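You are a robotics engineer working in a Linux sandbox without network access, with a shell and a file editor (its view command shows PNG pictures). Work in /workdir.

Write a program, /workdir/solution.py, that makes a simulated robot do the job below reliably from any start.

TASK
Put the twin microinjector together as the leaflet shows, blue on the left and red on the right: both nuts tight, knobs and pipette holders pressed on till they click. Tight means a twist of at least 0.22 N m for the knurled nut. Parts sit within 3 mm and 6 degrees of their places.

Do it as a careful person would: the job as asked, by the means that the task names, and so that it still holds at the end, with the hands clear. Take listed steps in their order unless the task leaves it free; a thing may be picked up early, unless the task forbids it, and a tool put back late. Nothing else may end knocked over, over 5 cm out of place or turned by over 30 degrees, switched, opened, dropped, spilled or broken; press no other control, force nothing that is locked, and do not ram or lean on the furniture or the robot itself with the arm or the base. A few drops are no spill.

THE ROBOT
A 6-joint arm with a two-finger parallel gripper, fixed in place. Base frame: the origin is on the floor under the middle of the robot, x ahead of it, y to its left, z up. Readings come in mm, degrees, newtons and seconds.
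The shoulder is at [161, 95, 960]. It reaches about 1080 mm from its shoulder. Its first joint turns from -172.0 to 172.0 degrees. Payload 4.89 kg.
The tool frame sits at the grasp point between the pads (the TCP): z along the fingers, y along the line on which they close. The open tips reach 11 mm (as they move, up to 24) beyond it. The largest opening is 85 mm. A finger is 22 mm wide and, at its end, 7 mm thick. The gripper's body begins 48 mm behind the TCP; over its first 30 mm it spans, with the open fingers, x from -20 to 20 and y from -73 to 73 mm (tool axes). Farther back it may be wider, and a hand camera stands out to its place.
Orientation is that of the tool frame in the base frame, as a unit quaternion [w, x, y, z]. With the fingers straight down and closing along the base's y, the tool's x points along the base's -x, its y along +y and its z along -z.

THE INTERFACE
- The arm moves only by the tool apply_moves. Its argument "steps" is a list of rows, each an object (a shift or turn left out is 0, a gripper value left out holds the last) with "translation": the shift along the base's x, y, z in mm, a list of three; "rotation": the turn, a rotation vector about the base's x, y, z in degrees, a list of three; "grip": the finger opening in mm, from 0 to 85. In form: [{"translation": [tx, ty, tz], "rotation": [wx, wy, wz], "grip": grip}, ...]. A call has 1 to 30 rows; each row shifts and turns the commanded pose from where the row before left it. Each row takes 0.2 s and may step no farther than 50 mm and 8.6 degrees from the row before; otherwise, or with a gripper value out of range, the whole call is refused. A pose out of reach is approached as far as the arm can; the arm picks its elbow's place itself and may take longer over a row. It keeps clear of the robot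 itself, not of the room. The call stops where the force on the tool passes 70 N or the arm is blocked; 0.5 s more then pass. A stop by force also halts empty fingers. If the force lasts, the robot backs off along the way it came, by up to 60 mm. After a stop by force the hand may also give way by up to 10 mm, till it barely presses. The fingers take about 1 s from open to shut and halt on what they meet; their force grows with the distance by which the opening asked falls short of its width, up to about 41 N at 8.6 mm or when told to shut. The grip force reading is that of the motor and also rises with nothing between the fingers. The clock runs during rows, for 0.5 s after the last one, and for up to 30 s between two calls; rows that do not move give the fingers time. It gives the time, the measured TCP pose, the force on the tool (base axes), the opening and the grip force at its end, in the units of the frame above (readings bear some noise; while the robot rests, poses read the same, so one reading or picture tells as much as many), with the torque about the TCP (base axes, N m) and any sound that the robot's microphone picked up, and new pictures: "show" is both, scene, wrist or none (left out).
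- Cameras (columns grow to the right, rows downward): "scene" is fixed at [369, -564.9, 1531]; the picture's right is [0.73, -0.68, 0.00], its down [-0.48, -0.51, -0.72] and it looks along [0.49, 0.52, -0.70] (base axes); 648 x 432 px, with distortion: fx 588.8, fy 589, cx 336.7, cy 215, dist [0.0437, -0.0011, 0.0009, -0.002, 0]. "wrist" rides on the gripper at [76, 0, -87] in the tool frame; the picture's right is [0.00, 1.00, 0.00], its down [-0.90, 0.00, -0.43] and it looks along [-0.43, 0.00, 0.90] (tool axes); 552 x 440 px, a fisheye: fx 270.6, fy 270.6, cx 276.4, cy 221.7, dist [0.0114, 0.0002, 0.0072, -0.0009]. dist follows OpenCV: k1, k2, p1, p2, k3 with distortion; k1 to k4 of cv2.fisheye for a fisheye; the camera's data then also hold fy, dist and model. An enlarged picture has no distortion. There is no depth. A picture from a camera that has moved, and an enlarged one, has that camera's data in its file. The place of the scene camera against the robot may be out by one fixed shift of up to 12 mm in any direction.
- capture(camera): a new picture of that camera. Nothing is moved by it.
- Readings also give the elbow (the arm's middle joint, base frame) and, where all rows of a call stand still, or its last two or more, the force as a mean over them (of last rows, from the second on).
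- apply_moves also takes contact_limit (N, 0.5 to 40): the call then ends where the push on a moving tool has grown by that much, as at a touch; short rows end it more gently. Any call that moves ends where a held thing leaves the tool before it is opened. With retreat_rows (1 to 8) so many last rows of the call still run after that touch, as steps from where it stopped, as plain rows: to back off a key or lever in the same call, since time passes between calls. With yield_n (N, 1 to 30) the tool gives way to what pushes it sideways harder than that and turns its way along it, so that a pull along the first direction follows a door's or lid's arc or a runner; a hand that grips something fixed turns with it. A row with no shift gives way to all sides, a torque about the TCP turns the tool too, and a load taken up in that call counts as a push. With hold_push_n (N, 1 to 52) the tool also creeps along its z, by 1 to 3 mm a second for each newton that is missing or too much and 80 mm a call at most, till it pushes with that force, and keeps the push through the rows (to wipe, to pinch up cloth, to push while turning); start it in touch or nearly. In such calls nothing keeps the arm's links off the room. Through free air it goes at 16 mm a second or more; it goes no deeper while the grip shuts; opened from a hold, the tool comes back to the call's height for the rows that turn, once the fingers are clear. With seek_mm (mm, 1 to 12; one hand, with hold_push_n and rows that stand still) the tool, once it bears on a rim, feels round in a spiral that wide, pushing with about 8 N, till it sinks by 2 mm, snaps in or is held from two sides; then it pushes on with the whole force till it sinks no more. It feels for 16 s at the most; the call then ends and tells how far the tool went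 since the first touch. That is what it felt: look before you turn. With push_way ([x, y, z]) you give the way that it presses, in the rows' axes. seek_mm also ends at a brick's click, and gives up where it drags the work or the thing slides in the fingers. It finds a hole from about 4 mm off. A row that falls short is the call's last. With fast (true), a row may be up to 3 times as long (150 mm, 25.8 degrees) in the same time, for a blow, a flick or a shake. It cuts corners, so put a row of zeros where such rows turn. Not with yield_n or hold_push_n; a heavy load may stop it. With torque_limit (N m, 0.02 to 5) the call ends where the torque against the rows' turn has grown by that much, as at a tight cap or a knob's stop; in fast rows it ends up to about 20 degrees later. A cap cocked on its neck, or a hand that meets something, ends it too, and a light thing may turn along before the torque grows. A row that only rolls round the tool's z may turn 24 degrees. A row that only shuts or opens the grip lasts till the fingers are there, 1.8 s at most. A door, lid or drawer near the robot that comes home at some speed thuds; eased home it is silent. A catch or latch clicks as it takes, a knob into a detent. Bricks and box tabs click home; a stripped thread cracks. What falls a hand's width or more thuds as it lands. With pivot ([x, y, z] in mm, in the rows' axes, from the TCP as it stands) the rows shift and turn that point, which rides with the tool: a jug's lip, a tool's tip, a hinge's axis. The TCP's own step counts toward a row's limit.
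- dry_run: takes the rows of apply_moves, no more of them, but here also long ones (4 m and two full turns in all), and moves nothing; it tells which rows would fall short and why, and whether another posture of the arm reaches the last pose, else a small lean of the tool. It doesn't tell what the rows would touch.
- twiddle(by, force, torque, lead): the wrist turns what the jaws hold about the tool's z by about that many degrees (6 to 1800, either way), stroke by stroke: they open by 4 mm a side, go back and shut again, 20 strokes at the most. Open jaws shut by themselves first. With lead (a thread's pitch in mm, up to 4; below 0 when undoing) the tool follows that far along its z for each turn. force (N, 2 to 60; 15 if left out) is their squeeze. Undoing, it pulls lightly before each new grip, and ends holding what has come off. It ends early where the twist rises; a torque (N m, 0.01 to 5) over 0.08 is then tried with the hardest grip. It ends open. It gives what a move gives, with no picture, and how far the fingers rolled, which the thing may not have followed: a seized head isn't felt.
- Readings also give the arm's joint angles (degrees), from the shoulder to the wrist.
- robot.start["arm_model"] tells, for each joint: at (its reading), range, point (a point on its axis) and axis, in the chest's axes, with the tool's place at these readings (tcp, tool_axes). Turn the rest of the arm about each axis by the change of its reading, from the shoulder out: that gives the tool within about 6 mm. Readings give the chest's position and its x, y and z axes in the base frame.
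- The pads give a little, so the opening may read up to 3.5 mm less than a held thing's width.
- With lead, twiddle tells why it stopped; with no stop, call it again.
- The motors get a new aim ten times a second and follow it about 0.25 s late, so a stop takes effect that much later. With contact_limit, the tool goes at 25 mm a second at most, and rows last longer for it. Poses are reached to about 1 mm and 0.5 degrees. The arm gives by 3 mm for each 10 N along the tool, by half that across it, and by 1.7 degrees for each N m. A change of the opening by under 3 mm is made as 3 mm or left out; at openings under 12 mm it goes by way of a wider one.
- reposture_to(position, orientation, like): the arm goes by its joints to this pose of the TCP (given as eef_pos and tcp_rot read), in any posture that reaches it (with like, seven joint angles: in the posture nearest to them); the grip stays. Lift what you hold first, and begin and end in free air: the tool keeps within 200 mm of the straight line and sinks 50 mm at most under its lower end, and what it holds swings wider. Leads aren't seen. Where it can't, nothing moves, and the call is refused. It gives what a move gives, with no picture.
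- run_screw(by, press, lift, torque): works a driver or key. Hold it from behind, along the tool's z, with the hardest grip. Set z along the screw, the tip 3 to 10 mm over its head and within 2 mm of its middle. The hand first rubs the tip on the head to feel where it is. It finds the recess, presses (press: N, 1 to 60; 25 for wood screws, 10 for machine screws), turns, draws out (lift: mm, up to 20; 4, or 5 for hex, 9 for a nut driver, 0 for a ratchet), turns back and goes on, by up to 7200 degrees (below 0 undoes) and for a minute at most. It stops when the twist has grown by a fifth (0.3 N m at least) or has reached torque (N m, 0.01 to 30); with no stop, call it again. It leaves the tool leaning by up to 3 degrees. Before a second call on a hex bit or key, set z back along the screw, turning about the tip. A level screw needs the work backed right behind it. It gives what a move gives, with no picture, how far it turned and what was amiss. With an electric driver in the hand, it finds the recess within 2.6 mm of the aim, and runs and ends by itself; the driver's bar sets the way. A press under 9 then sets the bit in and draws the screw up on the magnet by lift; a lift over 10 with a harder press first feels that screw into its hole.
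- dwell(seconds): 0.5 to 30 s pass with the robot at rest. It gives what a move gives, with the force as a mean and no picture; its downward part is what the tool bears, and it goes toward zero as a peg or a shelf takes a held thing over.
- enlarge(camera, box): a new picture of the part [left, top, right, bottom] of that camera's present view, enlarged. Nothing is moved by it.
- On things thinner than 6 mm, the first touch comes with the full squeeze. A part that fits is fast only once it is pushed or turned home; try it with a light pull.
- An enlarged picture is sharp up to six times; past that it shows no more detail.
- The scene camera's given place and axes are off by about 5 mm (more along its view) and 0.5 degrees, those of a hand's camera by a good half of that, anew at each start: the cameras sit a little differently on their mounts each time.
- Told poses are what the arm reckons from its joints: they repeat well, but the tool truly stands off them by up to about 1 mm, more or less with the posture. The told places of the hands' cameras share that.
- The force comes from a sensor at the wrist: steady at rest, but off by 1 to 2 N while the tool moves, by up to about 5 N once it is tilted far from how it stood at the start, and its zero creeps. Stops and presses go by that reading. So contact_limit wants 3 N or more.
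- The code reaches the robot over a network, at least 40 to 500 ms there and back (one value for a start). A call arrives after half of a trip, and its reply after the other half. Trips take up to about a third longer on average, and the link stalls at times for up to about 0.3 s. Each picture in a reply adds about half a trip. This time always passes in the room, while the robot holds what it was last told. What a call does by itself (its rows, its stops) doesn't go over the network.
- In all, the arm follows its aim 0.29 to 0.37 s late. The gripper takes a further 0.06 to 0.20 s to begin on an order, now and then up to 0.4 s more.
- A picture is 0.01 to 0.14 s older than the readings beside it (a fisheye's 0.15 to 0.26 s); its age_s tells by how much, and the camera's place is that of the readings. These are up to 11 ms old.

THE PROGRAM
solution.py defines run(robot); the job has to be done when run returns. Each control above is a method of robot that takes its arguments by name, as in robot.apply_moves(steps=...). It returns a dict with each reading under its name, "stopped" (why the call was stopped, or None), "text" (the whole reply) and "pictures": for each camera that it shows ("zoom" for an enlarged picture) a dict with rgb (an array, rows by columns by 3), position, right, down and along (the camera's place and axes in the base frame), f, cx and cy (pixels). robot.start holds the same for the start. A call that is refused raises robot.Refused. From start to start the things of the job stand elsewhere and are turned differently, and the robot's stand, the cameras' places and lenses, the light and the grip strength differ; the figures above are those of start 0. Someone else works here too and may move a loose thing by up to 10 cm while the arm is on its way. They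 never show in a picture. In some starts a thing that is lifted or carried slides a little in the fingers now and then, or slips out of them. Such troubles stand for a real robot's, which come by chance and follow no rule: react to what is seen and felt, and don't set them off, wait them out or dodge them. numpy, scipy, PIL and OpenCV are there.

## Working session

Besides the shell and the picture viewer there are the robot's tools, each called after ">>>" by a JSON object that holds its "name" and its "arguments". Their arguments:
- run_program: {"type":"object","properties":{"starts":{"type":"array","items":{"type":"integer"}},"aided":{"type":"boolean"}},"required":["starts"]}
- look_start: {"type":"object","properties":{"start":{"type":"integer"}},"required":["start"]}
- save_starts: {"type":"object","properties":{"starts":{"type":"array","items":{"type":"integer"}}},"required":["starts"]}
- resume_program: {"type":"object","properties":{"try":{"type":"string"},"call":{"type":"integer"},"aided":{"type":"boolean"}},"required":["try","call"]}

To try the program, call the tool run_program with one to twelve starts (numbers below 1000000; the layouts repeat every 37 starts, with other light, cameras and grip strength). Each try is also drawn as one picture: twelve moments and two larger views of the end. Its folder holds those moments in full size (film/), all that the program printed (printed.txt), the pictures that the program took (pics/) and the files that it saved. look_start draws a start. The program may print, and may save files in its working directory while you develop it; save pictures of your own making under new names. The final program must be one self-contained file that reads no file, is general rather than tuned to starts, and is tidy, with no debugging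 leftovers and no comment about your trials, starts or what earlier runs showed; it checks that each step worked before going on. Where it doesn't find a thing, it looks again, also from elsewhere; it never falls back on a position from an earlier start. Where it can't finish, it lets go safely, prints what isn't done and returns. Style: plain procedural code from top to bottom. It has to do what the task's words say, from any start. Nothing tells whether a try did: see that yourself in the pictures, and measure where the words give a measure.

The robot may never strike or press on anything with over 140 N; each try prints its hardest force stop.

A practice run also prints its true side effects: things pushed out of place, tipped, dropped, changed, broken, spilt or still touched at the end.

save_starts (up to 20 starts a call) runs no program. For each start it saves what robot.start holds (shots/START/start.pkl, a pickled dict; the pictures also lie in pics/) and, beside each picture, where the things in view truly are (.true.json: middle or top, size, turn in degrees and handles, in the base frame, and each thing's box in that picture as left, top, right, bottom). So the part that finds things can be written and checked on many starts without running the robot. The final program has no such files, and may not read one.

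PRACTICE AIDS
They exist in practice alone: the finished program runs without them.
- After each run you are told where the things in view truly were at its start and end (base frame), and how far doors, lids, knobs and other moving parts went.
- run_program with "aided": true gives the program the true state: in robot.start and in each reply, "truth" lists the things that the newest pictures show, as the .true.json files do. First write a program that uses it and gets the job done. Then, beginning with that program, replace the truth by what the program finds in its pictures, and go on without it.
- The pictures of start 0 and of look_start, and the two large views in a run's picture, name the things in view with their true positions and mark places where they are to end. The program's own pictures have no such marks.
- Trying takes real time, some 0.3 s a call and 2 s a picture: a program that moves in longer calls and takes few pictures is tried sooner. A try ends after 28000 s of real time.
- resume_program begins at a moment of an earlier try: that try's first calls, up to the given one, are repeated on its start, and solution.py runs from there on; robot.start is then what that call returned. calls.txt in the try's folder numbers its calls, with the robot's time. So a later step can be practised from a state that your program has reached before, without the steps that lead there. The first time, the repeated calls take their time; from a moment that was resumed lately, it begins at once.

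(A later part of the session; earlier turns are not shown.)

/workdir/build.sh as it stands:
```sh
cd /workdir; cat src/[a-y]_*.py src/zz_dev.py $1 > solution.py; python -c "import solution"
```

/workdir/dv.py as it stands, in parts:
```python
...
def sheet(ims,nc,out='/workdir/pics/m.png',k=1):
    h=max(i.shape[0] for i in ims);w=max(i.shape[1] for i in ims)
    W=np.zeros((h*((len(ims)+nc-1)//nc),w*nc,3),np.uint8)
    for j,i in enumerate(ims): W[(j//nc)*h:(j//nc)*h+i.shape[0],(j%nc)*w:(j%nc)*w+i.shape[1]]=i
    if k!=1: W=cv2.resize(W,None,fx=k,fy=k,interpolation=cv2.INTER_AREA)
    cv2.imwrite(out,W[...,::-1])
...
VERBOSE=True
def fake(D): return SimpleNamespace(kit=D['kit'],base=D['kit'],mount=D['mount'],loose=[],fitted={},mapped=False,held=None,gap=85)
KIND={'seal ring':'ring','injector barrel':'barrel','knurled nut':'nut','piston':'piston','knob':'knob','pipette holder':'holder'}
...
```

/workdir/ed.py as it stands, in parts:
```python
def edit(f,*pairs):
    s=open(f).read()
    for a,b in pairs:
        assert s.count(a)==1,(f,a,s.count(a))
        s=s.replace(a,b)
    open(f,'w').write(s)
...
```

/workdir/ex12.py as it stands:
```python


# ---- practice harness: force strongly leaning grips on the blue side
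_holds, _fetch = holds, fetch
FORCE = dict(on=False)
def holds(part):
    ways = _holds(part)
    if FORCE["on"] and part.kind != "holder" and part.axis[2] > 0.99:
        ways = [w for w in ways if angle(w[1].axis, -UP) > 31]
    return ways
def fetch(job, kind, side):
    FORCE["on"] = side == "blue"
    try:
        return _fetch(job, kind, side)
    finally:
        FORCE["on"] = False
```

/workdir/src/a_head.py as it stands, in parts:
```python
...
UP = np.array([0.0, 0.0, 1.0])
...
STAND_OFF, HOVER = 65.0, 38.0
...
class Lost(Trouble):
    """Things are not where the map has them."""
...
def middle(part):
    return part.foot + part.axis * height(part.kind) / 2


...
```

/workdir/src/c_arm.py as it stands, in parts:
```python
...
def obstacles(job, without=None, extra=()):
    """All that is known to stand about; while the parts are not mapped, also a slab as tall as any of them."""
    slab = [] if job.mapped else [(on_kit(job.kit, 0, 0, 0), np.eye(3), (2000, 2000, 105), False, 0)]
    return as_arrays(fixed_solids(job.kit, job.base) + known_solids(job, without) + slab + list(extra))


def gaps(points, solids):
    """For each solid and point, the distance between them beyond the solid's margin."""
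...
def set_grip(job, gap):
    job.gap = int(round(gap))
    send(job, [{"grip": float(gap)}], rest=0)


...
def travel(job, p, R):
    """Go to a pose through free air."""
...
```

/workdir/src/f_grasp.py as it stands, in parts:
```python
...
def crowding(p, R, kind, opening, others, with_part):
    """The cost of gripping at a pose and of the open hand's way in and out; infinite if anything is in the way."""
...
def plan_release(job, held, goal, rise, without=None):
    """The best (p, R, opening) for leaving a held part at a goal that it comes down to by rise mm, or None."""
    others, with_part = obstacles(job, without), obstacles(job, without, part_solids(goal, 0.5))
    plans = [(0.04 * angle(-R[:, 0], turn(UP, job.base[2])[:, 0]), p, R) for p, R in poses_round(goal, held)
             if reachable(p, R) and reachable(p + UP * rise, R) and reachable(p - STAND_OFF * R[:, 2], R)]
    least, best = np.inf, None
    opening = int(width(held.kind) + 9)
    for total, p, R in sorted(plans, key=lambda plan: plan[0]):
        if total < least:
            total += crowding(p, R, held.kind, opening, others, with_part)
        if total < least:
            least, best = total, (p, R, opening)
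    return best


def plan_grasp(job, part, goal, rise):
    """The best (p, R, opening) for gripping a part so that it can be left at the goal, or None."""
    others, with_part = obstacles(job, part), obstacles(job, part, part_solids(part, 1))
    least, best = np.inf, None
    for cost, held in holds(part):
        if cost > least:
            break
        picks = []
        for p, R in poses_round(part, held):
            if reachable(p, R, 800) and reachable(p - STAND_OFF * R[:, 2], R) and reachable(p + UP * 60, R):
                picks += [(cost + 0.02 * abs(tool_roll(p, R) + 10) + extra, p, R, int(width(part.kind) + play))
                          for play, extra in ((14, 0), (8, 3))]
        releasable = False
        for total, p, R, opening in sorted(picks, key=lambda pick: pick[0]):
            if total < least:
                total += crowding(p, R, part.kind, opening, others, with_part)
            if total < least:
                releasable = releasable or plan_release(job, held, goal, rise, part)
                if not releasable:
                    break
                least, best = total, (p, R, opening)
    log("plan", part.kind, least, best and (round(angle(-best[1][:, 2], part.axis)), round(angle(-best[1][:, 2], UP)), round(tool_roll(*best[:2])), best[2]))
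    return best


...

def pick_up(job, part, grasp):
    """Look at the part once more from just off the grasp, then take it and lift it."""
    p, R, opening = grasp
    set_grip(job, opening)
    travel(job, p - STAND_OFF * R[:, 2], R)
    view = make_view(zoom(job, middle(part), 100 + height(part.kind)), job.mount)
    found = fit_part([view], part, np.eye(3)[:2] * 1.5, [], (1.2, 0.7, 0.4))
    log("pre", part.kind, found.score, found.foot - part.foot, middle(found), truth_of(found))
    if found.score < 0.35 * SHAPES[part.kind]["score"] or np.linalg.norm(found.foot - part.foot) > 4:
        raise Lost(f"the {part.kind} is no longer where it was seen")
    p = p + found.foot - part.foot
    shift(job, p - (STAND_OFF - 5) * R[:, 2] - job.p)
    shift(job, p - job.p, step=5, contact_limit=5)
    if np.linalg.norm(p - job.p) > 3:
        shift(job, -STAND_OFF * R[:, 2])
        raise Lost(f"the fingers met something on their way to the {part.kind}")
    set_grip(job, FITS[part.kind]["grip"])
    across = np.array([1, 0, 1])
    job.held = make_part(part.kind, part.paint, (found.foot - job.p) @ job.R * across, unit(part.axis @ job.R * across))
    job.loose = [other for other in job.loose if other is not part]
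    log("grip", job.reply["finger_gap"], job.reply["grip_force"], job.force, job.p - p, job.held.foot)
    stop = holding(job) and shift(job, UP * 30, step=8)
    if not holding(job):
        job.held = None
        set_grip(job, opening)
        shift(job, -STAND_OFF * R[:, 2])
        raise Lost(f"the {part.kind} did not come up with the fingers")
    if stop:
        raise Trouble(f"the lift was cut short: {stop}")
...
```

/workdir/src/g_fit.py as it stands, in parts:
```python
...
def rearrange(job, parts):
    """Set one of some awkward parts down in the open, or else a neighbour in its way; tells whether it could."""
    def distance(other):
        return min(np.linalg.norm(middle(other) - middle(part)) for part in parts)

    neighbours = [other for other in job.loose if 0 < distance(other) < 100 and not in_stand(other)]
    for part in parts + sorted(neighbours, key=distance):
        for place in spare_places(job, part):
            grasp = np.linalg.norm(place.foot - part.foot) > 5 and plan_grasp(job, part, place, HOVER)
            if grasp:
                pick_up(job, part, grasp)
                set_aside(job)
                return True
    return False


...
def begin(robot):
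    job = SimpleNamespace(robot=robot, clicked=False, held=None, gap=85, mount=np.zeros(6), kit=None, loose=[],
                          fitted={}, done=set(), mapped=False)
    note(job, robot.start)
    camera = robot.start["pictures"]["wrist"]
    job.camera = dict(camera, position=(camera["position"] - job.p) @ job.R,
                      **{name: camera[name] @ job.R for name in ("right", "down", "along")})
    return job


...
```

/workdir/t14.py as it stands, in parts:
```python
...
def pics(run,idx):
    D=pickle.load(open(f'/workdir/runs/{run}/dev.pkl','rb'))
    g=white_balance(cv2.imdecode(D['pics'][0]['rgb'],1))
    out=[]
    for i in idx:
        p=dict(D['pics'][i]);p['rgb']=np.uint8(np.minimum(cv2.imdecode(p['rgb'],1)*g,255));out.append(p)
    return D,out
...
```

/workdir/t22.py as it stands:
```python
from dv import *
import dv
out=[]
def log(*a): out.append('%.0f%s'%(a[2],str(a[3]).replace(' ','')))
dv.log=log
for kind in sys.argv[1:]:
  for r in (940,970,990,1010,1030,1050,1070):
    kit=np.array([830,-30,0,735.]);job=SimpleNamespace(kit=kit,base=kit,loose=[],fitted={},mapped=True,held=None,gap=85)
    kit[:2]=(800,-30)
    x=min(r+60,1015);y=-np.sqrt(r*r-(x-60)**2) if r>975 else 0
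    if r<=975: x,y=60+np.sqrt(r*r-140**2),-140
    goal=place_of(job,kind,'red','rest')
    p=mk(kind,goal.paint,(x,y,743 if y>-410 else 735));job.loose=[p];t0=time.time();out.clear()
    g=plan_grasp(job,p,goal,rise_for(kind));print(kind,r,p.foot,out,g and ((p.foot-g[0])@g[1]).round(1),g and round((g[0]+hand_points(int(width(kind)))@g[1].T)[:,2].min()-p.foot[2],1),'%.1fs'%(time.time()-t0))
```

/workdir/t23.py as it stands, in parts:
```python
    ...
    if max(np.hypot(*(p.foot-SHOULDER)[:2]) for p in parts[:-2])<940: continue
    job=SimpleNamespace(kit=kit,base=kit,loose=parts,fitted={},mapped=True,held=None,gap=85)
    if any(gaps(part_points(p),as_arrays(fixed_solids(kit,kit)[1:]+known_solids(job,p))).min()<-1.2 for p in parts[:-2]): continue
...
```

```bash
cd /workdir && sed -i 's/0 < distance(other) < 100 and/0 < distance(other) < 150 and/' src/g_fit.py && sh build.sh ex12.py
```

```text
(no output)
```

>>> {"name": "run_program", "arguments": {"starts": [17,54,48,38,46,53], "aided": true}}

```text
start 17: the program ran to its end; ended at 1369 s after 740 calls; force stops 0; side effects: none; picture: runs/028_start17/film.png
truly, at the start (base frame, mm): seal ring middle [944.0, 141.0, 747.0], turned -88.0 degrees; injector barrel middle [816.0, 319.0, 774.0], turned 111.0 degrees; blue piston middle [947.0, -186.0, 774.0], turned -124.0 degrees; seal ring middle [1019.0, -251.0, 747.0], turned -101.0 degrees; injector barrel middle [986.0, 1.0, 774.0], turned -62.0 degrees; red piston middle [686.0, -294.0, 745.0], turned 103.0 degrees; knurled nut middle [736.0, 298.0, 756.0], turned 28.0 degrees; blue knob middle [869.0, 261.0, 752.0], turned 106.0 degrees; blue pipette holder middle [935.0, 285.0, 793.0], turned -90.0 degrees; knurled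 nut middle [867.0, -175.0, 756.0], turned -73.0 degrees; red knob middle [818.0, -296.0, 752.0], turned -118.0 degrees; red pipette holder middle [905.0, -270.0, 793.0], turned -90.0 degrees
truly, at the end (base frame, mm): seal ring middle [944.0, 141.0, 747.0], turned -88.0 degrees; injector barrel middle [816.0, 319.0, 774.0], turned 111.0 degrees; blue piston middle [947.0, -186.0, 774.0], turned -124.0 degrees; seal ring middle [1019.0, -251.0, 747.0], turned -101.0 degrees; injector barrel middle [986.0, 1.0, 774.0], turned -62.0 degrees; red piston middle [686.0, -294.0, 745.0], turned 103.0 degrees; knurled nut middle [736.0, 298.0, 756.0], turned 28.0 degrees; blue knob middle [869.0, 261.0, 752.0], turned 106.0 degrees; blue pipette holder middle [935.0, 285.0, 793.0], turned -90.0 degrees; knurled nut middle [867.0, -175.0, 756.0], turned -73.0 degrees; red knob middle [818.0, -296.0, 752.0], turned -118.0 degrees; red pipette holder middle [905.0, -270.0, 793.0], turned -90.0 degrees; injector base middle [800.0, -30.0, 771.0], turned -90.0 degrees; injector kit board middle [875.0, -30.0, 761.0], turned -90.0 degrees
blue ring: the ring is no longer where it was seen
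blue ring: the ring is no longer where it was seen
blue ring: the ring is no longer where it was seen
blue ring: the ring is no longer where it was seen
blue ring: the ring is no longer where it was seen
blue ring: the ring is no longer where it was seen
blue ring: the ring is no longer where it was seen
blue ring: the ring is no longer where it was seen
blue ring: the ring is no longer where it was seen
blue ring: the ring is no longer where it was seen
blue ring: the ring is no longer where it was seen
blue ring: the ring is no longer where it was seen
Giving up: the blue ring cannot be fitted
Not done: blue ring, red ring, blue barrel, red barrel, blue nut, red nut, blue piston, red piston, blue knob, red knob, blue holder, red holder

start 54: the program ran to its end; ended at 1530 s after 722 calls; force stops 0; side effects: none; picture: runs/028_start54/film.png
truly, at the start (base frame, mm): seal ring middle [944.0, 141.0, 747.0], turned -88.0 degrees; injector barrel middle [816.0, 319.0, 774.0], turned 111.0 degrees; blue piston middle [947.0, -186.0, 774.0], turned -124.0 degrees; seal ring middle [1019.0, -251.0, 747.0], turned -101.0 degrees; injector barrel middle [986.0, 1.0, 774.0], turned -62.0 degrees; red piston middle [686.0, -294.0, 745.0], turned 103.0 degrees; knurled nut middle [736.0, 298.0, 756.0], turned 28.0 degrees; blue knob middle [869.0, 261.0, 752.0], turned 106.0 degrees; blue pipette holder middle [935.0, 285.0, 793.0], turned -90.0 degrees; knurled nut middle [867.0, -175.0, 756.0], turned -73.0 degrees; red knob middle [818.0, -296.0, 752.0], turned -118.0 degrees; red pipette holder middle [905.0, -270.0, 793.0], turned -90.0 degrees
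truly, at the end (base frame, mm): seal ring middle [944.0, 141.0, 747.0], turned -88.0 degrees; injector barrel middle [816.0, 319.0, 774.0], turned 111.0 degrees; blue piston middle [947.0, -186.0, 774.0], turned -124.0 degrees; seal ring middle [1019.0, -251.0, 747.0], turned -101.0 degrees; injector barrel middle [986.0, 1.0, 774.0], turned -62.0 degrees; red piston middle [686.0, -294.0, 745.0], turned 103.0 degrees; knurled nut middle [736.0, 298.0, 756.0], turned 28.0 degrees; blue knob middle [869.0, 261.0, 752.0], turned 106.0 degrees; blue pipette holder middle [935.0, 285.0, 793.0], turned -90.0 degrees; knurled nut middle [867.0, -175.0, 756.0], turned -73.0 degrees; red knob middle [818.0, -296.0, 752.0], turned -118.0 degrees; red pipette holder middle [905.0, -270.0, 793.0], turned -90.0 degrees; injector base middle [800.0, -30.0, 771.0], turned -90.0 degrees; injector kit board middle [875.0, -30.0, 761.0], turned -90.0 degrees
blue ring: the ring is no longer where it was seen
blue ring: the ring is no longer where it was seen
blue ring: the ring is no longer where it was seen
blue ring: the ring is no longer where it was seen
blue ring: the ring is no longer where it was seen
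blue ring: the ring is no longer where it was seen
blue ring: the ring is no longer where it was seen
blue ring: the ring is no longer where it was seen
blue ring: the ring is no longer where it was seen
blue ring: the ring is no longer where it was seen
blue ring: the ring is no longer where it was seen
blue ring: the ring is no longer where it was seen
Giving up: the blue ring cannot be fitted
Not done: blue ring, red ring, blue barrel, red barrel, blue nut, red nut, blue piston, red piston, blue knob, red knob, blue holder, red holder

start 48: the program ran to its end; ended at 962 s after 439 calls; force stops 0; side effects: none; picture: runs/028_start48/film.png
truly, at the start (base frame, mm): seal ring middle [974.0, 373.0, 747.0], turned 33.0 degrees; injector barrel middle [801.0, 224.0, 774.0], turned 42.0 degrees; blue piston middle [679.0, -104.0, 774.0], turned -40.0 degrees; seal ring middle [668.0, -217.0, 746.0], turned 176.0 degrees; injector barrel middle [770.0, -409.0, 748.0], turned -1.0 degrees; red piston middle [932.0, -192.0, 774.0], turned -93.0 degrees; knurled nut middle [714.0, 311.0, 756.0], turned 107.0 degrees; blue knob middle [898.0, 289.0, 752.0], turned 94.0 degrees; blue pipette holder middle [885.0, 335.0, 793.0], turned -90.0 degrees; knurled nut middle [843.0, -38.0, 756.0], turned 8.0 degrees; red knob middle [849.0, -281.0, 752.0], turned -167.0 degrees; red pipette holder middle [855.0, -220.0, 793.0], turned -90.0 degrees
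truly, at the end (base frame, mm): injector barrel middle [767.0, 68.0, 820.0], turned 24.0 degrees; blue piston middle [767.0, 68.0, 842.0], turned -25.0 degrees; injector barrel middle [766.0, -28.0, 820.0], turned 75.0 degrees; red piston middle [765.0, -28.0, 842.0], turned -78.0 degrees; knurled nut middle [766.0, 68.0, 784.0], turned 59.0 degrees; blue knob middle [767.0, 68.0, 872.0], turned 20.0 degrees; blue pipette holder middle [716.0, 96.0, 813.0], turned -120.0 degrees; knurled nut middle [766.0, -28.0, 784.0], turned 5.0 degrees; red knob middle [765.0, -28.0, 872.0], turned -123.0 degrees; red pipette holder middle [716.0, -56.0, 813.0], turned -76.0 degrees; injector base middle [750.0, 20.0, 771.0], turned -90.0 degrees; injector kit board middle [825.0, 20.0, 761.0], turned -90.0 degrees
blue nut: the nut does not find its way in
The injector is assembled.

start 38: the program ran to its end; ended at 1387 s after 649 calls; force stops 0; side effects: none; picture: runs/028_start38/film.png
truly, at the start (base frame, mm): seal ring middle [662.0, -156.0, 744.0], turned 158.0 degrees; injector barrel middle [958.0, -70.0, 774.0], turned -174.0 degrees; blue piston middle [960.0, 246.0, 774.0], turned -127.0 degrees; seal ring middle [687.0, -332.0, 747.0], turned 167.0 degrees; injector barrel middle [739.0, -456.0, 774.0], turned -9.0 degrees; red piston middle [954.0, -376.0, 774.0], turned -59.0 degrees; knurled nut middle [785.0, 310.0, 754.0], turned 32.0 degrees; blue knob middle [801.0, 154.0, 752.0], turned 1.0 degrees; blue pipette holder middle [885.0, 235.0, 793.0], turned -90.0 degrees; knurled nut middle [849.0, -156.0, 756.0], turned -147.0 degrees; red knob middle [900.0, -410.0, 752.0], turned -179.0 degrees; red pipette holder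 middle [855.0, -320.0, 793.0], turned -90.0 degrees; injector base middle [750.0, -80.0, 771.0], turned -90.0 degrees; injector kit board middle [825.0, -80.0, 761.0], turned -90.0 degrees
truly, at the end (base frame, mm): injector barrel middle [766.0, -32.0, 820.0], turned -174.0 degrees; blue piston middle [766.0, -32.0, 842.0], turned -142.0 degrees; injector barrel middle [766.0, -128.0, 820.0], turned 21.0 degrees; red piston middle [766.0, -127.0, 842.0], turned -44.0 degrees; knurled nut middle [766.0, -32.0, 784.0], turned -1.0 degrees; blue knob middle [766.0, -32.0, 872.0], turned -14.0 degrees; blue pipette holder middle [716.0, -4.0, 814.0], turned -105.0 degrees; knurled nut middle [766.0, -128.0, 784.0], turned -174.0 degrees; red knob middle [766.0, -127.0, 872.0], turned -149.0 degrees; red pipette holder middle [717.0, -156.0, 813.0], turned 20.0 degrees; injector base middle [750.0, -80.0, 771.0], turned -90.0 degrees; injector kit board middle [825.0, -80.0, 761.0], turned -90.0 degrees
red ring: the ring did not come up with the fingers
red nut: the move was cut short: stopped in row 5: the held thing left the tool; the commanded pose is now the measured one
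red holder: the move was cut short: stopped in row 14: the held thing left the tool; the commanded pose is now the measured one
red holder: the holder is not in its place
The injector is assembled.

start 46: the program ran to its end; ended at 925 s after 411 calls; force stops 0; side effects: none; picture: runs/028_start46/film.png
truly, at the start (base frame, mm): seal ring middle [657.0, -287.0, 746.0], turned -17.0 degrees; injector barrel middle [977.0, -304.0, 774.0], turned -150.0 degrees; blue piston middle [750.0, -440.0, 774.0], turned 68.0 degrees; seal ring middle [400.0, -788.0, 739.0], turned -92.0 degrees; injector barrel middle [557.0, -712.0, 774.0], turned 72.0 degrees; red piston middle [578.0, -636.0, 774.0], turned -147.0 degrees; knurled nut middle [844.0, -313.0, 756.0], turned 147.0 degrees; blue knob middle [895.0, -464.0, 752.0], turned 146.0 degrees; blue pipette holder middle [933.0, -318.0, 793.0], turned -135.0 degrees; knurled nut middle [630.0, -587.0, 756.0], turned 31.0 degrees; red knob middle [472.0, -733.0, 752.0], turned -99.0 degrees; red pipette holder middle [520.0, -689.0, 793.0], turned -135.0 degrees
truly, at the end (base frame, mm): injector barrel middle [660.0, -423.0, 820.0], turned -120.0 degrees; blue piston middle [660.0, -423.0, 842.0], turned 68.0 degrees; injector barrel middle [593.0, -490.0, 820.0], turned 87.0 degrees; red piston middle [593.0, -490.0, 842.0], turned -147.0 degrees; knurled nut middle [661.0, -423.0, 784.0], turned 111.0 degrees; blue knob middle [660.0, -423.0, 872.0], turned 176.0 degrees; blue pipette holder middle [645.0, -368.0, 813.0], turned -165.0 degrees; knurled nut middle [593.0, -491.0, 784.0], turned -6.0 degrees; red knob middle [593.0, -490.0, 872.0], turned -54.0 degrees;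 red pipette holder middle [537.0, -475.0, 813.0], turned -120.0 degrees; injector base middle [615.0, -445.0, 771.0], turned -135.0 degrees; injector kit board middle [668.0, -498.0, 761.0], turned -135.0 degrees
The injector is assembled.

start 53: the program ran to its end; ended at 1080 s after 440 calls; force stops 0; side effects: none; picture: runs/028_start53/film.png
truly, at the start (base frame, mm): seal ring middle [721.0, 161.0, 747.0], turned 44.0 degrees; injector barrel middle [1008.0, 13.0, 774.0], turned 72.0 degrees; blue piston middle [916.0, -128.0, 774.0], turned -104.0 degrees; seal ring middle [912.0, -16.0, 747.0], turned -108.0 degrees; injector barrel middle [851.0, 60.0, 774.0], turned 148.0 degrees; red piston middle [806.0, -423.0, 774.0], turned 151.0 degrees; knurled nut middle [817.0, 314.0, 753.0], turned 4.0 degrees; blue knob middle [953.0, 149.0, 752.0], turned -154.0 degrees; blue pipette holder middle [935.0, 235.0, 793.0], turned -90.0 degrees; knurled nut middle [912.0, -227.0, 756.0], turned -4.0 degrees; red knob middle [907.0, -470.0, 749.0], turned 138.0 degrees; red pipette holder middle [905.0, -320.0, 793.0], turned -90.0 degrees; injector base middle [800.0, -80.0, 771.0], turned -90.0 degrees; injector kit board middle [875.0, -80.0, 761.0], turned -90.0 degrees
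truly, at the end (base frame, mm): injector barrel middle [815.0, -128.0, 820.0], turned 74.0 degrees; blue piston middle [815.0, -32.0, 842.0], turned -75.0 degrees; injector barrel middle [815.0, -32.0, 820.0], turned 148.0 degrees; red piston middle [815.0, -128.0, 842.0], turned 166.0 degrees; knurled nut middle [816.0, -32.0, 784.0], turned -31.0 degrees; blue knob middle [815.0, -32.0, 872.0], turned -169.0 degrees; blue pipette holder middle [766.0, -4.0, 813.0], turned -105.0 degrees; knurled nut middle [816.0, -128.0, 784.0], turned 1.0 degrees; red knob middle [815.0, -128.0, 872.0], turned -179.0 degrees; red pipette holder middle [766.0, -156.0, 813.0], turned -75.0 degrees; injector base middle [800.0, -80.0, 771.0], turned -90.0 degrees; injector kit board middle [875.0, -80.0, 761.0], turned -90.0 degrees
The injector is assembled.
```

```bash
cd /workdir && for s in 17 54; do grep -A3 "====" runs/028_start$s/log.txt | grep -E "plan|pre" | head -6 | cut -c1-150; done; cat t14.py; echo; grep -E "====|plan|pre |grip|TROUBLE|HEARD|held|close" runs/028_start38/log.txt | cut -c1-150 | head -90
```

```text
[75 p38] plan ring 24.4 (32, 32, 0, 41)
[78 p39] pre ring 0.02 [10.3  0.8  0. ] [954.37 141.45 747.08] true [944.0, 141.0, 747.0] 0
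[134 p66] plan ring 24.4 (32, 32, 0, 41)
[137 p67] pre ring 0.02 [9.87 0.86 0.  ] [953.88 141.46 747.08] true [944.0, 141.0, 747.0] 0
[199 p97] plan ring 24.4 (32, 32, 0, 41)
[202 p98] pre ring 0.02 [10.86 -0.15  0.  ] [954.7  140.51 747.08] true [944.0, 141.0, 747.0] 0
[69 p35] plan ring 24.4 (32, 32, 0, 41)
[72 p36] pre ring 0.02 [3.12 0.74 0.  ] [946.73 141.61 747.08] true [944.0, 141.0, 747.0] 0
[128 p63] plan ring 24.4 (32, 32, 0, 41)
[131 p64] pre ring 0.02 [4.71 0.78 0.  ] [948.45 141.58 747.08] true [944.0, 141.0, 747.0] 0
[187 p91] plan ring 24.4 (32, 32, 0, 41)
[190 p92] pre ring 0.02 [3.45 1.1  0.  ] [947.19 141.79 747.08] true [944.0, 141.0, 747.0] 0
from dv import *
def pics(run,idx):
    D=pickle.load(open(f'/workdir/runs/{run}/dev.pkl','rb'))
    g=white_balance(cv2.imdecode(D['pics'][0]['rgb'],1))
    out=[]
    for i in idx:
        p=dict(D['pics'][i]);p['rgb']=np.uint8(np.minimum(cv2.imdecode(p['rgb'],1)*g,255));out.append(p)
    return D,out
if __name__=='__main__':
    _,A=pics('022_start0',[278,279,281,310]);_,B=pics('022_start10',[180,181,183,184,224,225,226,286])
    sheet([p['rgb'] for p in A+B],4,k=.7)

[69 p35]     close 0.68 [-87.77 -75.91   9.63] 23 true [662.0, -156.0, 744.0] 24
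[75 p38]     close 0.56 [ 34.66 389.53  19.69] 17 true [785.0, 310.0, 754.0] 17
[81 p41]     close 0.35 [208.43  10.05  39.  ] 0 true [958.0, -70.0, 774.0] 0
[81 p41] ==== ring blue
[81 p41] plan ring 3.68 (0, 23, -15, 41)
[84 p42] pre ring 0.69 [ 0.11 -0.18  0.  ] [ 662.47 -155.71  744.69] true [662.0, -156.0, 744.0] 24
[87 p42] grip 25.2 5.9 [1.41 1.31 0.35] [-0.32  0.48  0.48] [-0.2 -0.  26. ]
[90 p43] held ring 0.57 [0.2 0.4 0. ] -0.3 [766.15 -31.73 842.46] true [766.0, -32.0, 842.0] 1
[113 p46] ==== ring red
[113 p46] plan ring 3.61 (0, 0, -9, 41)
[116 p47] pre ring 0.73 [-0.08 -0.02  0.  ] [ 687.17 -331.78  747.05] true [687.0, -332.0, 747.0] 0
[119 p47] grip 22.9 0.0 [ 1.35 -0.45  0.09] [ 0.33 -0.02 -0.48] [ 0.2  -0.   24.95]
[121 p47] TROUBLE the ring did not come up with the fingers
[177 p74]     close 0.56 [ 34.98 389.69  19.26] 17 true [785.0, 310.0, 754.0] 17
[183 p77]     close 0.33 [208.45  10.13  39.  ] 0 true [958.0, -70.0, 774.0] 0
[183 p77] ==== ring red
[183 p77] plan ring 3.58 (0, 0, -10, 41)
[186 p78] pre ring 0.73 [ 0.56 -0.35  0.  ] [ 711.61 -372.23  747.05] true [711.0, -372.0, 747.0] 0
[189 p78] grip 24.9 6.7 [ 1.07 -0.08  0.27] [0.39 0.03 0.52] [ 0.39 -0.   25.95]
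[192 p79] held ring 0.57 [0.  0.6 0. ] 0.0 [ 766.64 -127.78  841.54] true [766.0, -128.0, 841.0] 0
[208 p82] ==== barrel blue
[208 p82] plan barrel 9.66 (32, 32, -13, 37)
[211 p83] pre barrel 0.38 [ 0.32 -0.35  0.  ] [958.98 -70.07 774.05] true [958.0, -70.0, 774.0] 0
[214 p83] grip 22.9 27.4 [ 2.38  2.14 -0.41] [-0.9  -0.13  0.24] [22.72  0.   44.35]
[217 p84] held barrel 0.51 [-0.   0.  -0.2] 0.2 [766.4  -31.55 869.87] true [766.0, -32.0, 869.0] 0
[236 p87] ==== barrel red
[236 p87] plan barrel 0.06 (0, 0, -13, 37)
[239 p88] pre barrel 0.41 [-0.03 -0.55  0.  ] [ 739.26 -456.12  774.05] true [739.0, -456.0, 774.0] 0
[242 p88] grip 22.9 23.4 [ 0.59 -0.87  0.48] [ 0.24  0.12 -0.33] [-0.07 -0.   50.05]
[245 p89] held barrel 0.41 [-0.   0.2  0.1] 0.1 [ 766.73 -128.42  868.91] true [766.0, -129.0, 869.0] 0
[263 p92] ==== nut blue
[263 p92] plan nut 0.01 (0, 17, -11, 56)
[266 p93] pre nut 0.55 [-0.09  0.38  0.  ] [785.41 310.35 754.31] true [785.0, 310.0, 754.0] 17
[269 p93] grip 42.3 47.8 [0.62 0.04 0.76] [1.34 0.19 0.06] [ 1.34  0.   31.63]
[272 p94] held nut 0.61 [-0.1  0.4  0.2] 0.2 [765.73 -31.48 881.23] true [765.0, -32.0, 881.0] 0
[298 p98] ==== nut red
[298 p98] plan nut 0.51 (0, 0, -36, 56)
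[301 p99] pre nut 0.61 [0.53 0.03 0.  ] [ 849.61 -155.71  756.55] true [849.0, -156.0, 756.0] 0
[304 p99] grip 41.5 47.4 [ 0.5  -0.17  0.02] [ 0.09  0.11 -0.06] [ 0.12 -0.   31.45]
[306 p99] STOP apply_moves stopped in row 5: the held thing left the tool; the commanded pose is now the measured one 
[306 p99] TROUBLE the move was cut short: stopped in row 5: the held thing left the tool; the commanded pose is now the measured one
[356 p123] ==== nut red
[356 p123] plan nut 0.51 (0, 0, -36, 56)
[359 p124] pre nut 0.61 [0.36 0.05 0.  ] [ 849.99 -155.76  756.55] true [850.0, -156.0, 756.0] 0
[362 p124] grip 40.9 49.0 [ 1.28 -0.53  0.51] [-1.19 -0.14  0.04] [-1.27  0.   31.55]
[365 p125] held nut 0.58 [0.1 0.4 0. ] 0.2 [ 766.7  -127.09  880.71] true [766.0, -127.0, 881.0] 0
[389 p129] ==== piston blue
[389 p129] plan piston 21.73 (32, 32, -8, 36)
[392 p130] pre piston 0.48 [ 0.48 -0.18  0.  ] [960.66 245.8  774.05] true [960.0, 246.0, 774.0] 0
[395 p130] grip 21.5 49.3 [ 2.86  1.41 -0.63] [ 0.37 -0.34  0.29] [31.84  0.   61.73]
[398 p131] held piston 0.56 [ 0.1  0.9 -0.2] 0.5 [765.44 -30.81 920.69] true [765.0, -31.0, 921.0] 0
[426 p135] ==== piston red
[426 p135] plan piston 9.49 (16, 16, -16, 36)
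[429 p136] pre piston 0.52 [ 0.42 -0.01  0.  ] [ 954.46 -375.91  774.05] true [954.0, -376.0, 774.0] 0
[432 p136] grip 22.0 49.2 [1.34 0.07 1.02] [-0.5   0.54 -0.  ] [12.28 -0.   65.6 ]
[435 p137] held piston 0.51 [-0.5 -0.3 -0.3] -0.0 [ 766.84 -127.95  920.2 ] true [766.0, -128.0, 920.0] 1
[441 p139] STOP apply_moves stopped in row 3: it sank and bears again, or is held from two sides; the commanded pose is now the measured one 
[441 p139] SEEK [  0.13   0.04 -16.53] [-0.31 -0.46  5.63] stopped in row 3: it sank and bears again, or is held from two sides; the commanded pose is
[459 p141] ==== knob blue
[459 p141] plan knob 14.3 (32, 32, -14, 55)
[462 p142] pre knob 0.66 [0.8  0.11 0.  ] [801.85 154.31 752.05] true [801.0, 154.0, 752.0] 0
[465 p142] grip 40.9 48.9 [ 2.35  1.02 -1.  ] [0.32 0.2  0.52] [ 9.78 -0.   25.2 ]
[468 p143] held knob 0.62 [-0.4  0.1  0.1] -0.0 [767.12 -31.22 920.17] true [766.0, -32.0, 920.0] 0
[477 p145] HEARD snap
[485 p147] ==== knob red
[485 p147] plan knob 3.99 (8, 8, -4, 55)
[488 p148] pre knob 0.6 [ 0.49 -0.29  0.  ] [ 900.5  -410.01  752.05] true [900.0, -410.0, 752.0] 0
[491 p148] grip 41.2 46.5 [ 1.88  0.18 -0.22] [-0.99 -0.2  -0.19] [ 0.43  0.   25.41]
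[494 p149] held knob 0.61 [0.1 0.5 0.3] -0.0 [ 766.95 -128.5   919.64] true [766.0, -129.0, 920.0] 0
[507 p151] HEARD snap
[515 p153] ==== holder blue
[515 p153] plan holder 0.85 (0, 0, -8, 27)
[518 p154] pre holder 0.48 [0.21 0.17 0.  ] [885.44 235.18 793.05] true [885.0, 235.0, 793.0] 0
[521 p154] grip 12.8 48.8 [ 0.93 -1.02  0.21] [ 0.36 -0.58  0.36] [ 0.31  0.   47.55]
[524 p155] held holder 0.47 [-0.   0.1 -0.1] 0.2 [716.45  -3.16 868.64] true [716.0, -3.0, 869.0] 0
[535 p156] HEARD snap
[543 p158] ==== holder red
[543 p158] plan holder 0.93 (0, 0, -16, 27)
[546 p159] pre holder 0.51 [-0.04 -0.05  0.  ] [ 855.16 -319.96  793.05] true [855.0, -320.0, 793.0] 0
[549 p159] grip 12.8 48.7 [ 1.16 -0.58 -0.1 ] [0.14 0.16 0.96] [-0.11 -0.   48.15]
[551 p159] HEARD thud
[551 p159] STOP apply_moves stopped in row 14: the held thing left the tool; the commanded pose is now the measured one 
[551 p159] TROUBLE the move was cut short: stopped in row 14: the held thing left the tool; the commanded pose is now the measured one
[565 p166] TROUBLE the holder is not in its place
[621 p193]     close 0.48 [ -24.15 -157.89   14.94] 90 true [726.0, -238.0, 750.0] 90
[621 p193] ==== holder red
[621 p193] plan holder 25.82 (24, 66, 31, 27)
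[624 p194] pre holder 0.47 [ 0.34 -0.75  0.  ] [ 726.26 -238.31  749.99] true [726.0, -238.0, 750.0] 90
[627 p194] grip 13.3 48.8 [ 3.49  0.14 -1.93] [-0.83 -0.79 -0.49] [ 8.43  0.   53.36]
[630 p195] held holder 0.45 [-1.3  0.5  0.3] -0.1 [ 717.73 -155.53  869.9 ] true [717.0, -156.0, 870.0] 0
```

```bash
cd /workdir && python - <<'E'
from t14 import *
D,A=pics('028_start17',[38,66]);_,B=pics('028_start54',[35])
sheet([p['rgb'] for p in A+B],3,k=.6)
print(A[0]['pose'],A[0]['position'])
E
```

```text
([906.4, 139.9, 825.3], [0.277, 0.001, 0.961, 0.0]) [796.2 140.3 858.3]
```

View /workdir/pics/m.png

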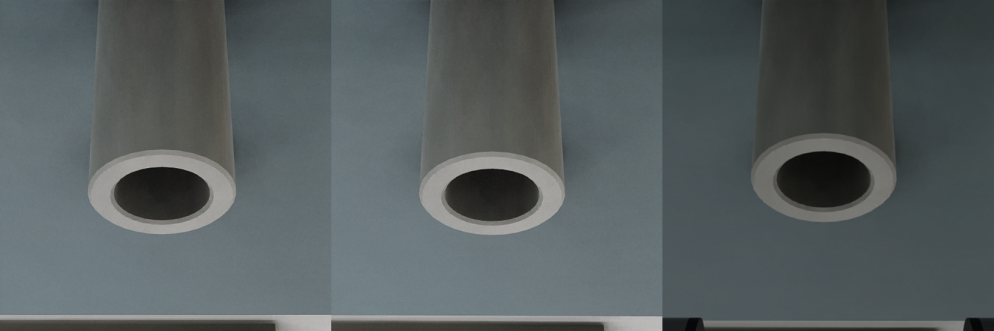

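```bash
cd /workdir && python - <<'E'
from ed import *
edit('src/f_grasp.py',
('''def plan_grasp(job, part, goal, rise):
''','''def hidden(job, part, p, R, others):
    """Whether something stands between a part and the hand camera while the hand stands off a grasp."""
    eye = p + R @ (job.camera["position"] - STAND_OFF * UP)
    return gaps(np.linspace(middle(part), eye, 50), others).min() < 0


def times_tried(job, part, R):
    """How often the hand has gone for a part at this spot in much the same way."""
    return sum(np.linalg.norm(spot - middle(part)) < 5 and np.trace(axes.T @ R) > 2.8 for spot, axes in job.tried)


def plan_grasp(job, part, goal, rise):
'''),
('''            if total < least:
                total += crowding(p, R, part.kind, opening, others, with_part)
''','''            if total < least:
                total += 10 * (hidden(job, part, p, R, others) + times_tried(job, part, R))
            if total < least:
                total += crowding(p, R, part.kind, opening, others, with_part)
'''),
('''def pick_up(job, part, grasp):
    """Look at the part once more from just off the grasp, then take it and lift it."""
    p, R, opening = grasp
    set_grip(job, opening)
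    travel(job, p - STAND_OFF * R[:, 2], R)
    view = make_view''','''def last_look(job, part):
    """The part as it shows from just off the grasp."""
    view = make_view'''),
('''        raise Lost(f"the {part.kind} is no longer where it was seen")
''','''        raise Lost(f"the {part.kind} is no longer where it was seen")
    return found


def pick_up(job, part, grasp):
    """Take a loose part and lift it."""
    p, R, opening = grasp
    job.tried.append((middle(part), R))
    set_grip(job, opening)
    travel(job, p - STAND_OFF * R[:, 2], R)
    found = part if hidden(job, part, p, R, obstacles(job, part)) else last_look(job, part)
'''))
edit('src/g_fit.py',('''                          fitted={}, done=set(), mapped=False)''','''                          fitted={}, done=set(), tried=[], mapped=False)'''))
edit('t5.py',('mapped=True,held=None,gap=85)','mapped=True,held=None,gap=85,tried=[],camera=dict(position=np.array([76,0,-87.])))'))
edit('dv.py',('mapped=False,held=None,gap=85)','mapped=False,held=None,gap=85,tried=[],camera=dict(position=np.array([76,0,-87.])))'))
E
sed -i 's/mapped=True,held=None,gap=85)/mapped=True,held=None,gap=85,tried=[],camera=dict(position=np.array([76,0,-87.])))/' t22.py t23.py
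(python t5.py $(seq 0 11) > /tmp/a2.txt & python t5.py $(seq 12 23) > /tmp/b2.txt; wait); cat /tmp/a2.txt /tmp/b2.txt | grep -v lying | cut -c1-210
```

```text
0 4s ri:4 ri:4 ba:0 ba:3 nu:0 nu:0 pi:9(16,16,29,36) pi:0 kn:4 kn:8(16,16,-14,55) ho:4(8,8,-5,27) ho:1
1 3s ri:4 ri:4 ba:0 ba:0 nu:0 nu:0 pi:3 pi:8(16,16,-16,36) kn:1 kn:4 ho:1 ho:1
2 2s ri:4 ri:4 ba:1 ba:0 nu:0 nu:1 pi:0 pi:0 kn:1 kn:1 ho:1 ho:1
3 2s ri:5(0,32,-61,41) ri:4 ba:0 ba:0 nu:0 nu:0 pi:3 pi:0 kn:1 kn:4 ho:1 ho:1
4 2s ri:4 ri:4 ba:0 ba:0 nu:0 nu:0 pi:3 pi:0 kn:1 kn:1 ho:1 ho:1
5 3s ri:6(0,0,-65,41) ri:4(0,0,-44,41) ba:0 ba:0 nu:0 nu:0 pi:0 pi:3 kn:1 kn:2 ho:1 ho:1
6 2s ri:4 ri:4 ba:0 ba:0 nu:0 nu:0 pi:0 pi:0 kn:1 kn:6(8,8,-5,55) ho:1 ho:1
7 2s ri:4(0,0,22,41) ri:4 ba:0 ba:0 nu:0 nu:0 pi:6(8,8,-7,36) pi:0 kn:1 kn:4 ho:1 ho:1
8 2s ri:4 ri:4 ba:3 ba:0 nu:0 nu:0 pi:4(8,8,-45,36) pi:0 kn:2 kn:1 ho:1 ho:1
9 2s ri:4 ri:5(0,0,59,41) ba:6(16,16,-27,37) ba:0 nu:0 nu:1 pi:0 pi:0 kn:8(16,16,8,55) kn:1 ho:4(8,8,-14,27) ho:1
10 2s ri:5(0,23,-63,41) ri:4 ba:0 ba:1 nu:0 nu:1 pi:0 pi:0 kn:1 kn:1 ho:1 ho:1
11 7s ri:20(24,24,-31,41) ri:4(0,36,-35,41) ba:0 ba:33(72,21,43,37) nu:0 nu:0 pi:0 pi:0 kn:2 kn:1 ho:1 ho:1
12 2s ri:4 ri:4 ba:0 ba:0 nu:0 nu:0 pi:0 pi:0 kn:1 kn:1 ho:1 ho:1
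13 2s ri:4 ri:5(0,0,-67,41) ba:0 ba:0 nu:1 nu:0 pi:0 pi:0 kn:1 kn:2 ho:1 ho:1
14 2s ri:4 ri:4 ba:7(24,24,-3,37) ba:3 nu:3 nu:0 pi:0 pi:0 kn:1 kn:2 ho:4(8,8,-14,27) ho:1
15 3s ri:4 ri:11(8,8,-22,41) ba:0 ba:0 nu:0 nu:1 pi:0 pi:0 kn:1 kn:1 ho:1 ho:1
16 2s ri:4 ri:4 ba:0 ba:5(16,16,-8,37) nu:0 nu:0 pi:0 pi:0 kn:1 kn:11(24,17,9,55) ho:2 ho:2
17 15s ri:4 ri:27(24,24,157,41) ba:0 ba:3 nu:0 nu:0 pi:3 pi:18(24,59,145,36) kn:1 kn:1 ho:4(8,8,-5,27) ho:1
18 2s ri:4 ri:4(0,0,25,41) ba:0 ba:0 nu:0 nu:0 pi:0 pi:0 kn:2 kn:1 ho:1 ho:1
19 2s ri:4 ri:4 ba:0 ba:3 nu:0 nu:0 pi:3 pi:0 kn:1 kn:1 ho:1 ho:1
20 5s ri:4 ri:18(16,16,54,41) ba:0 ba:0 nu:0 nu:0 pi:0 pi:0 kn:1 kn:1 ho:1 ho:1
21 3s ri:4(0,0,31,41) ri:11(8,8,-9,41) ba:3 ba:1 nu:0 nu:1 pi:0 pi:0 kn:1 kn:1 ho:1 ho:1
22 2s ri:4 ri:4(0,0,18,41) ba:0 ba:1 nu:0 nu:0 pi:0 pi:0 kn:4(8,8,-22,55) kn:1 ho:4(8,8,-2,27) ho:1
23 2s ri:4 ri:5(0,26,47,41) ba:0 ba:0 nu:0 nu:0 pi:0 pi:0 kn:1 kn:2 ho:1 ho:1
```

```bash
cd /workdir && sh build.sh ex12.py
```

```text
(no output)
```

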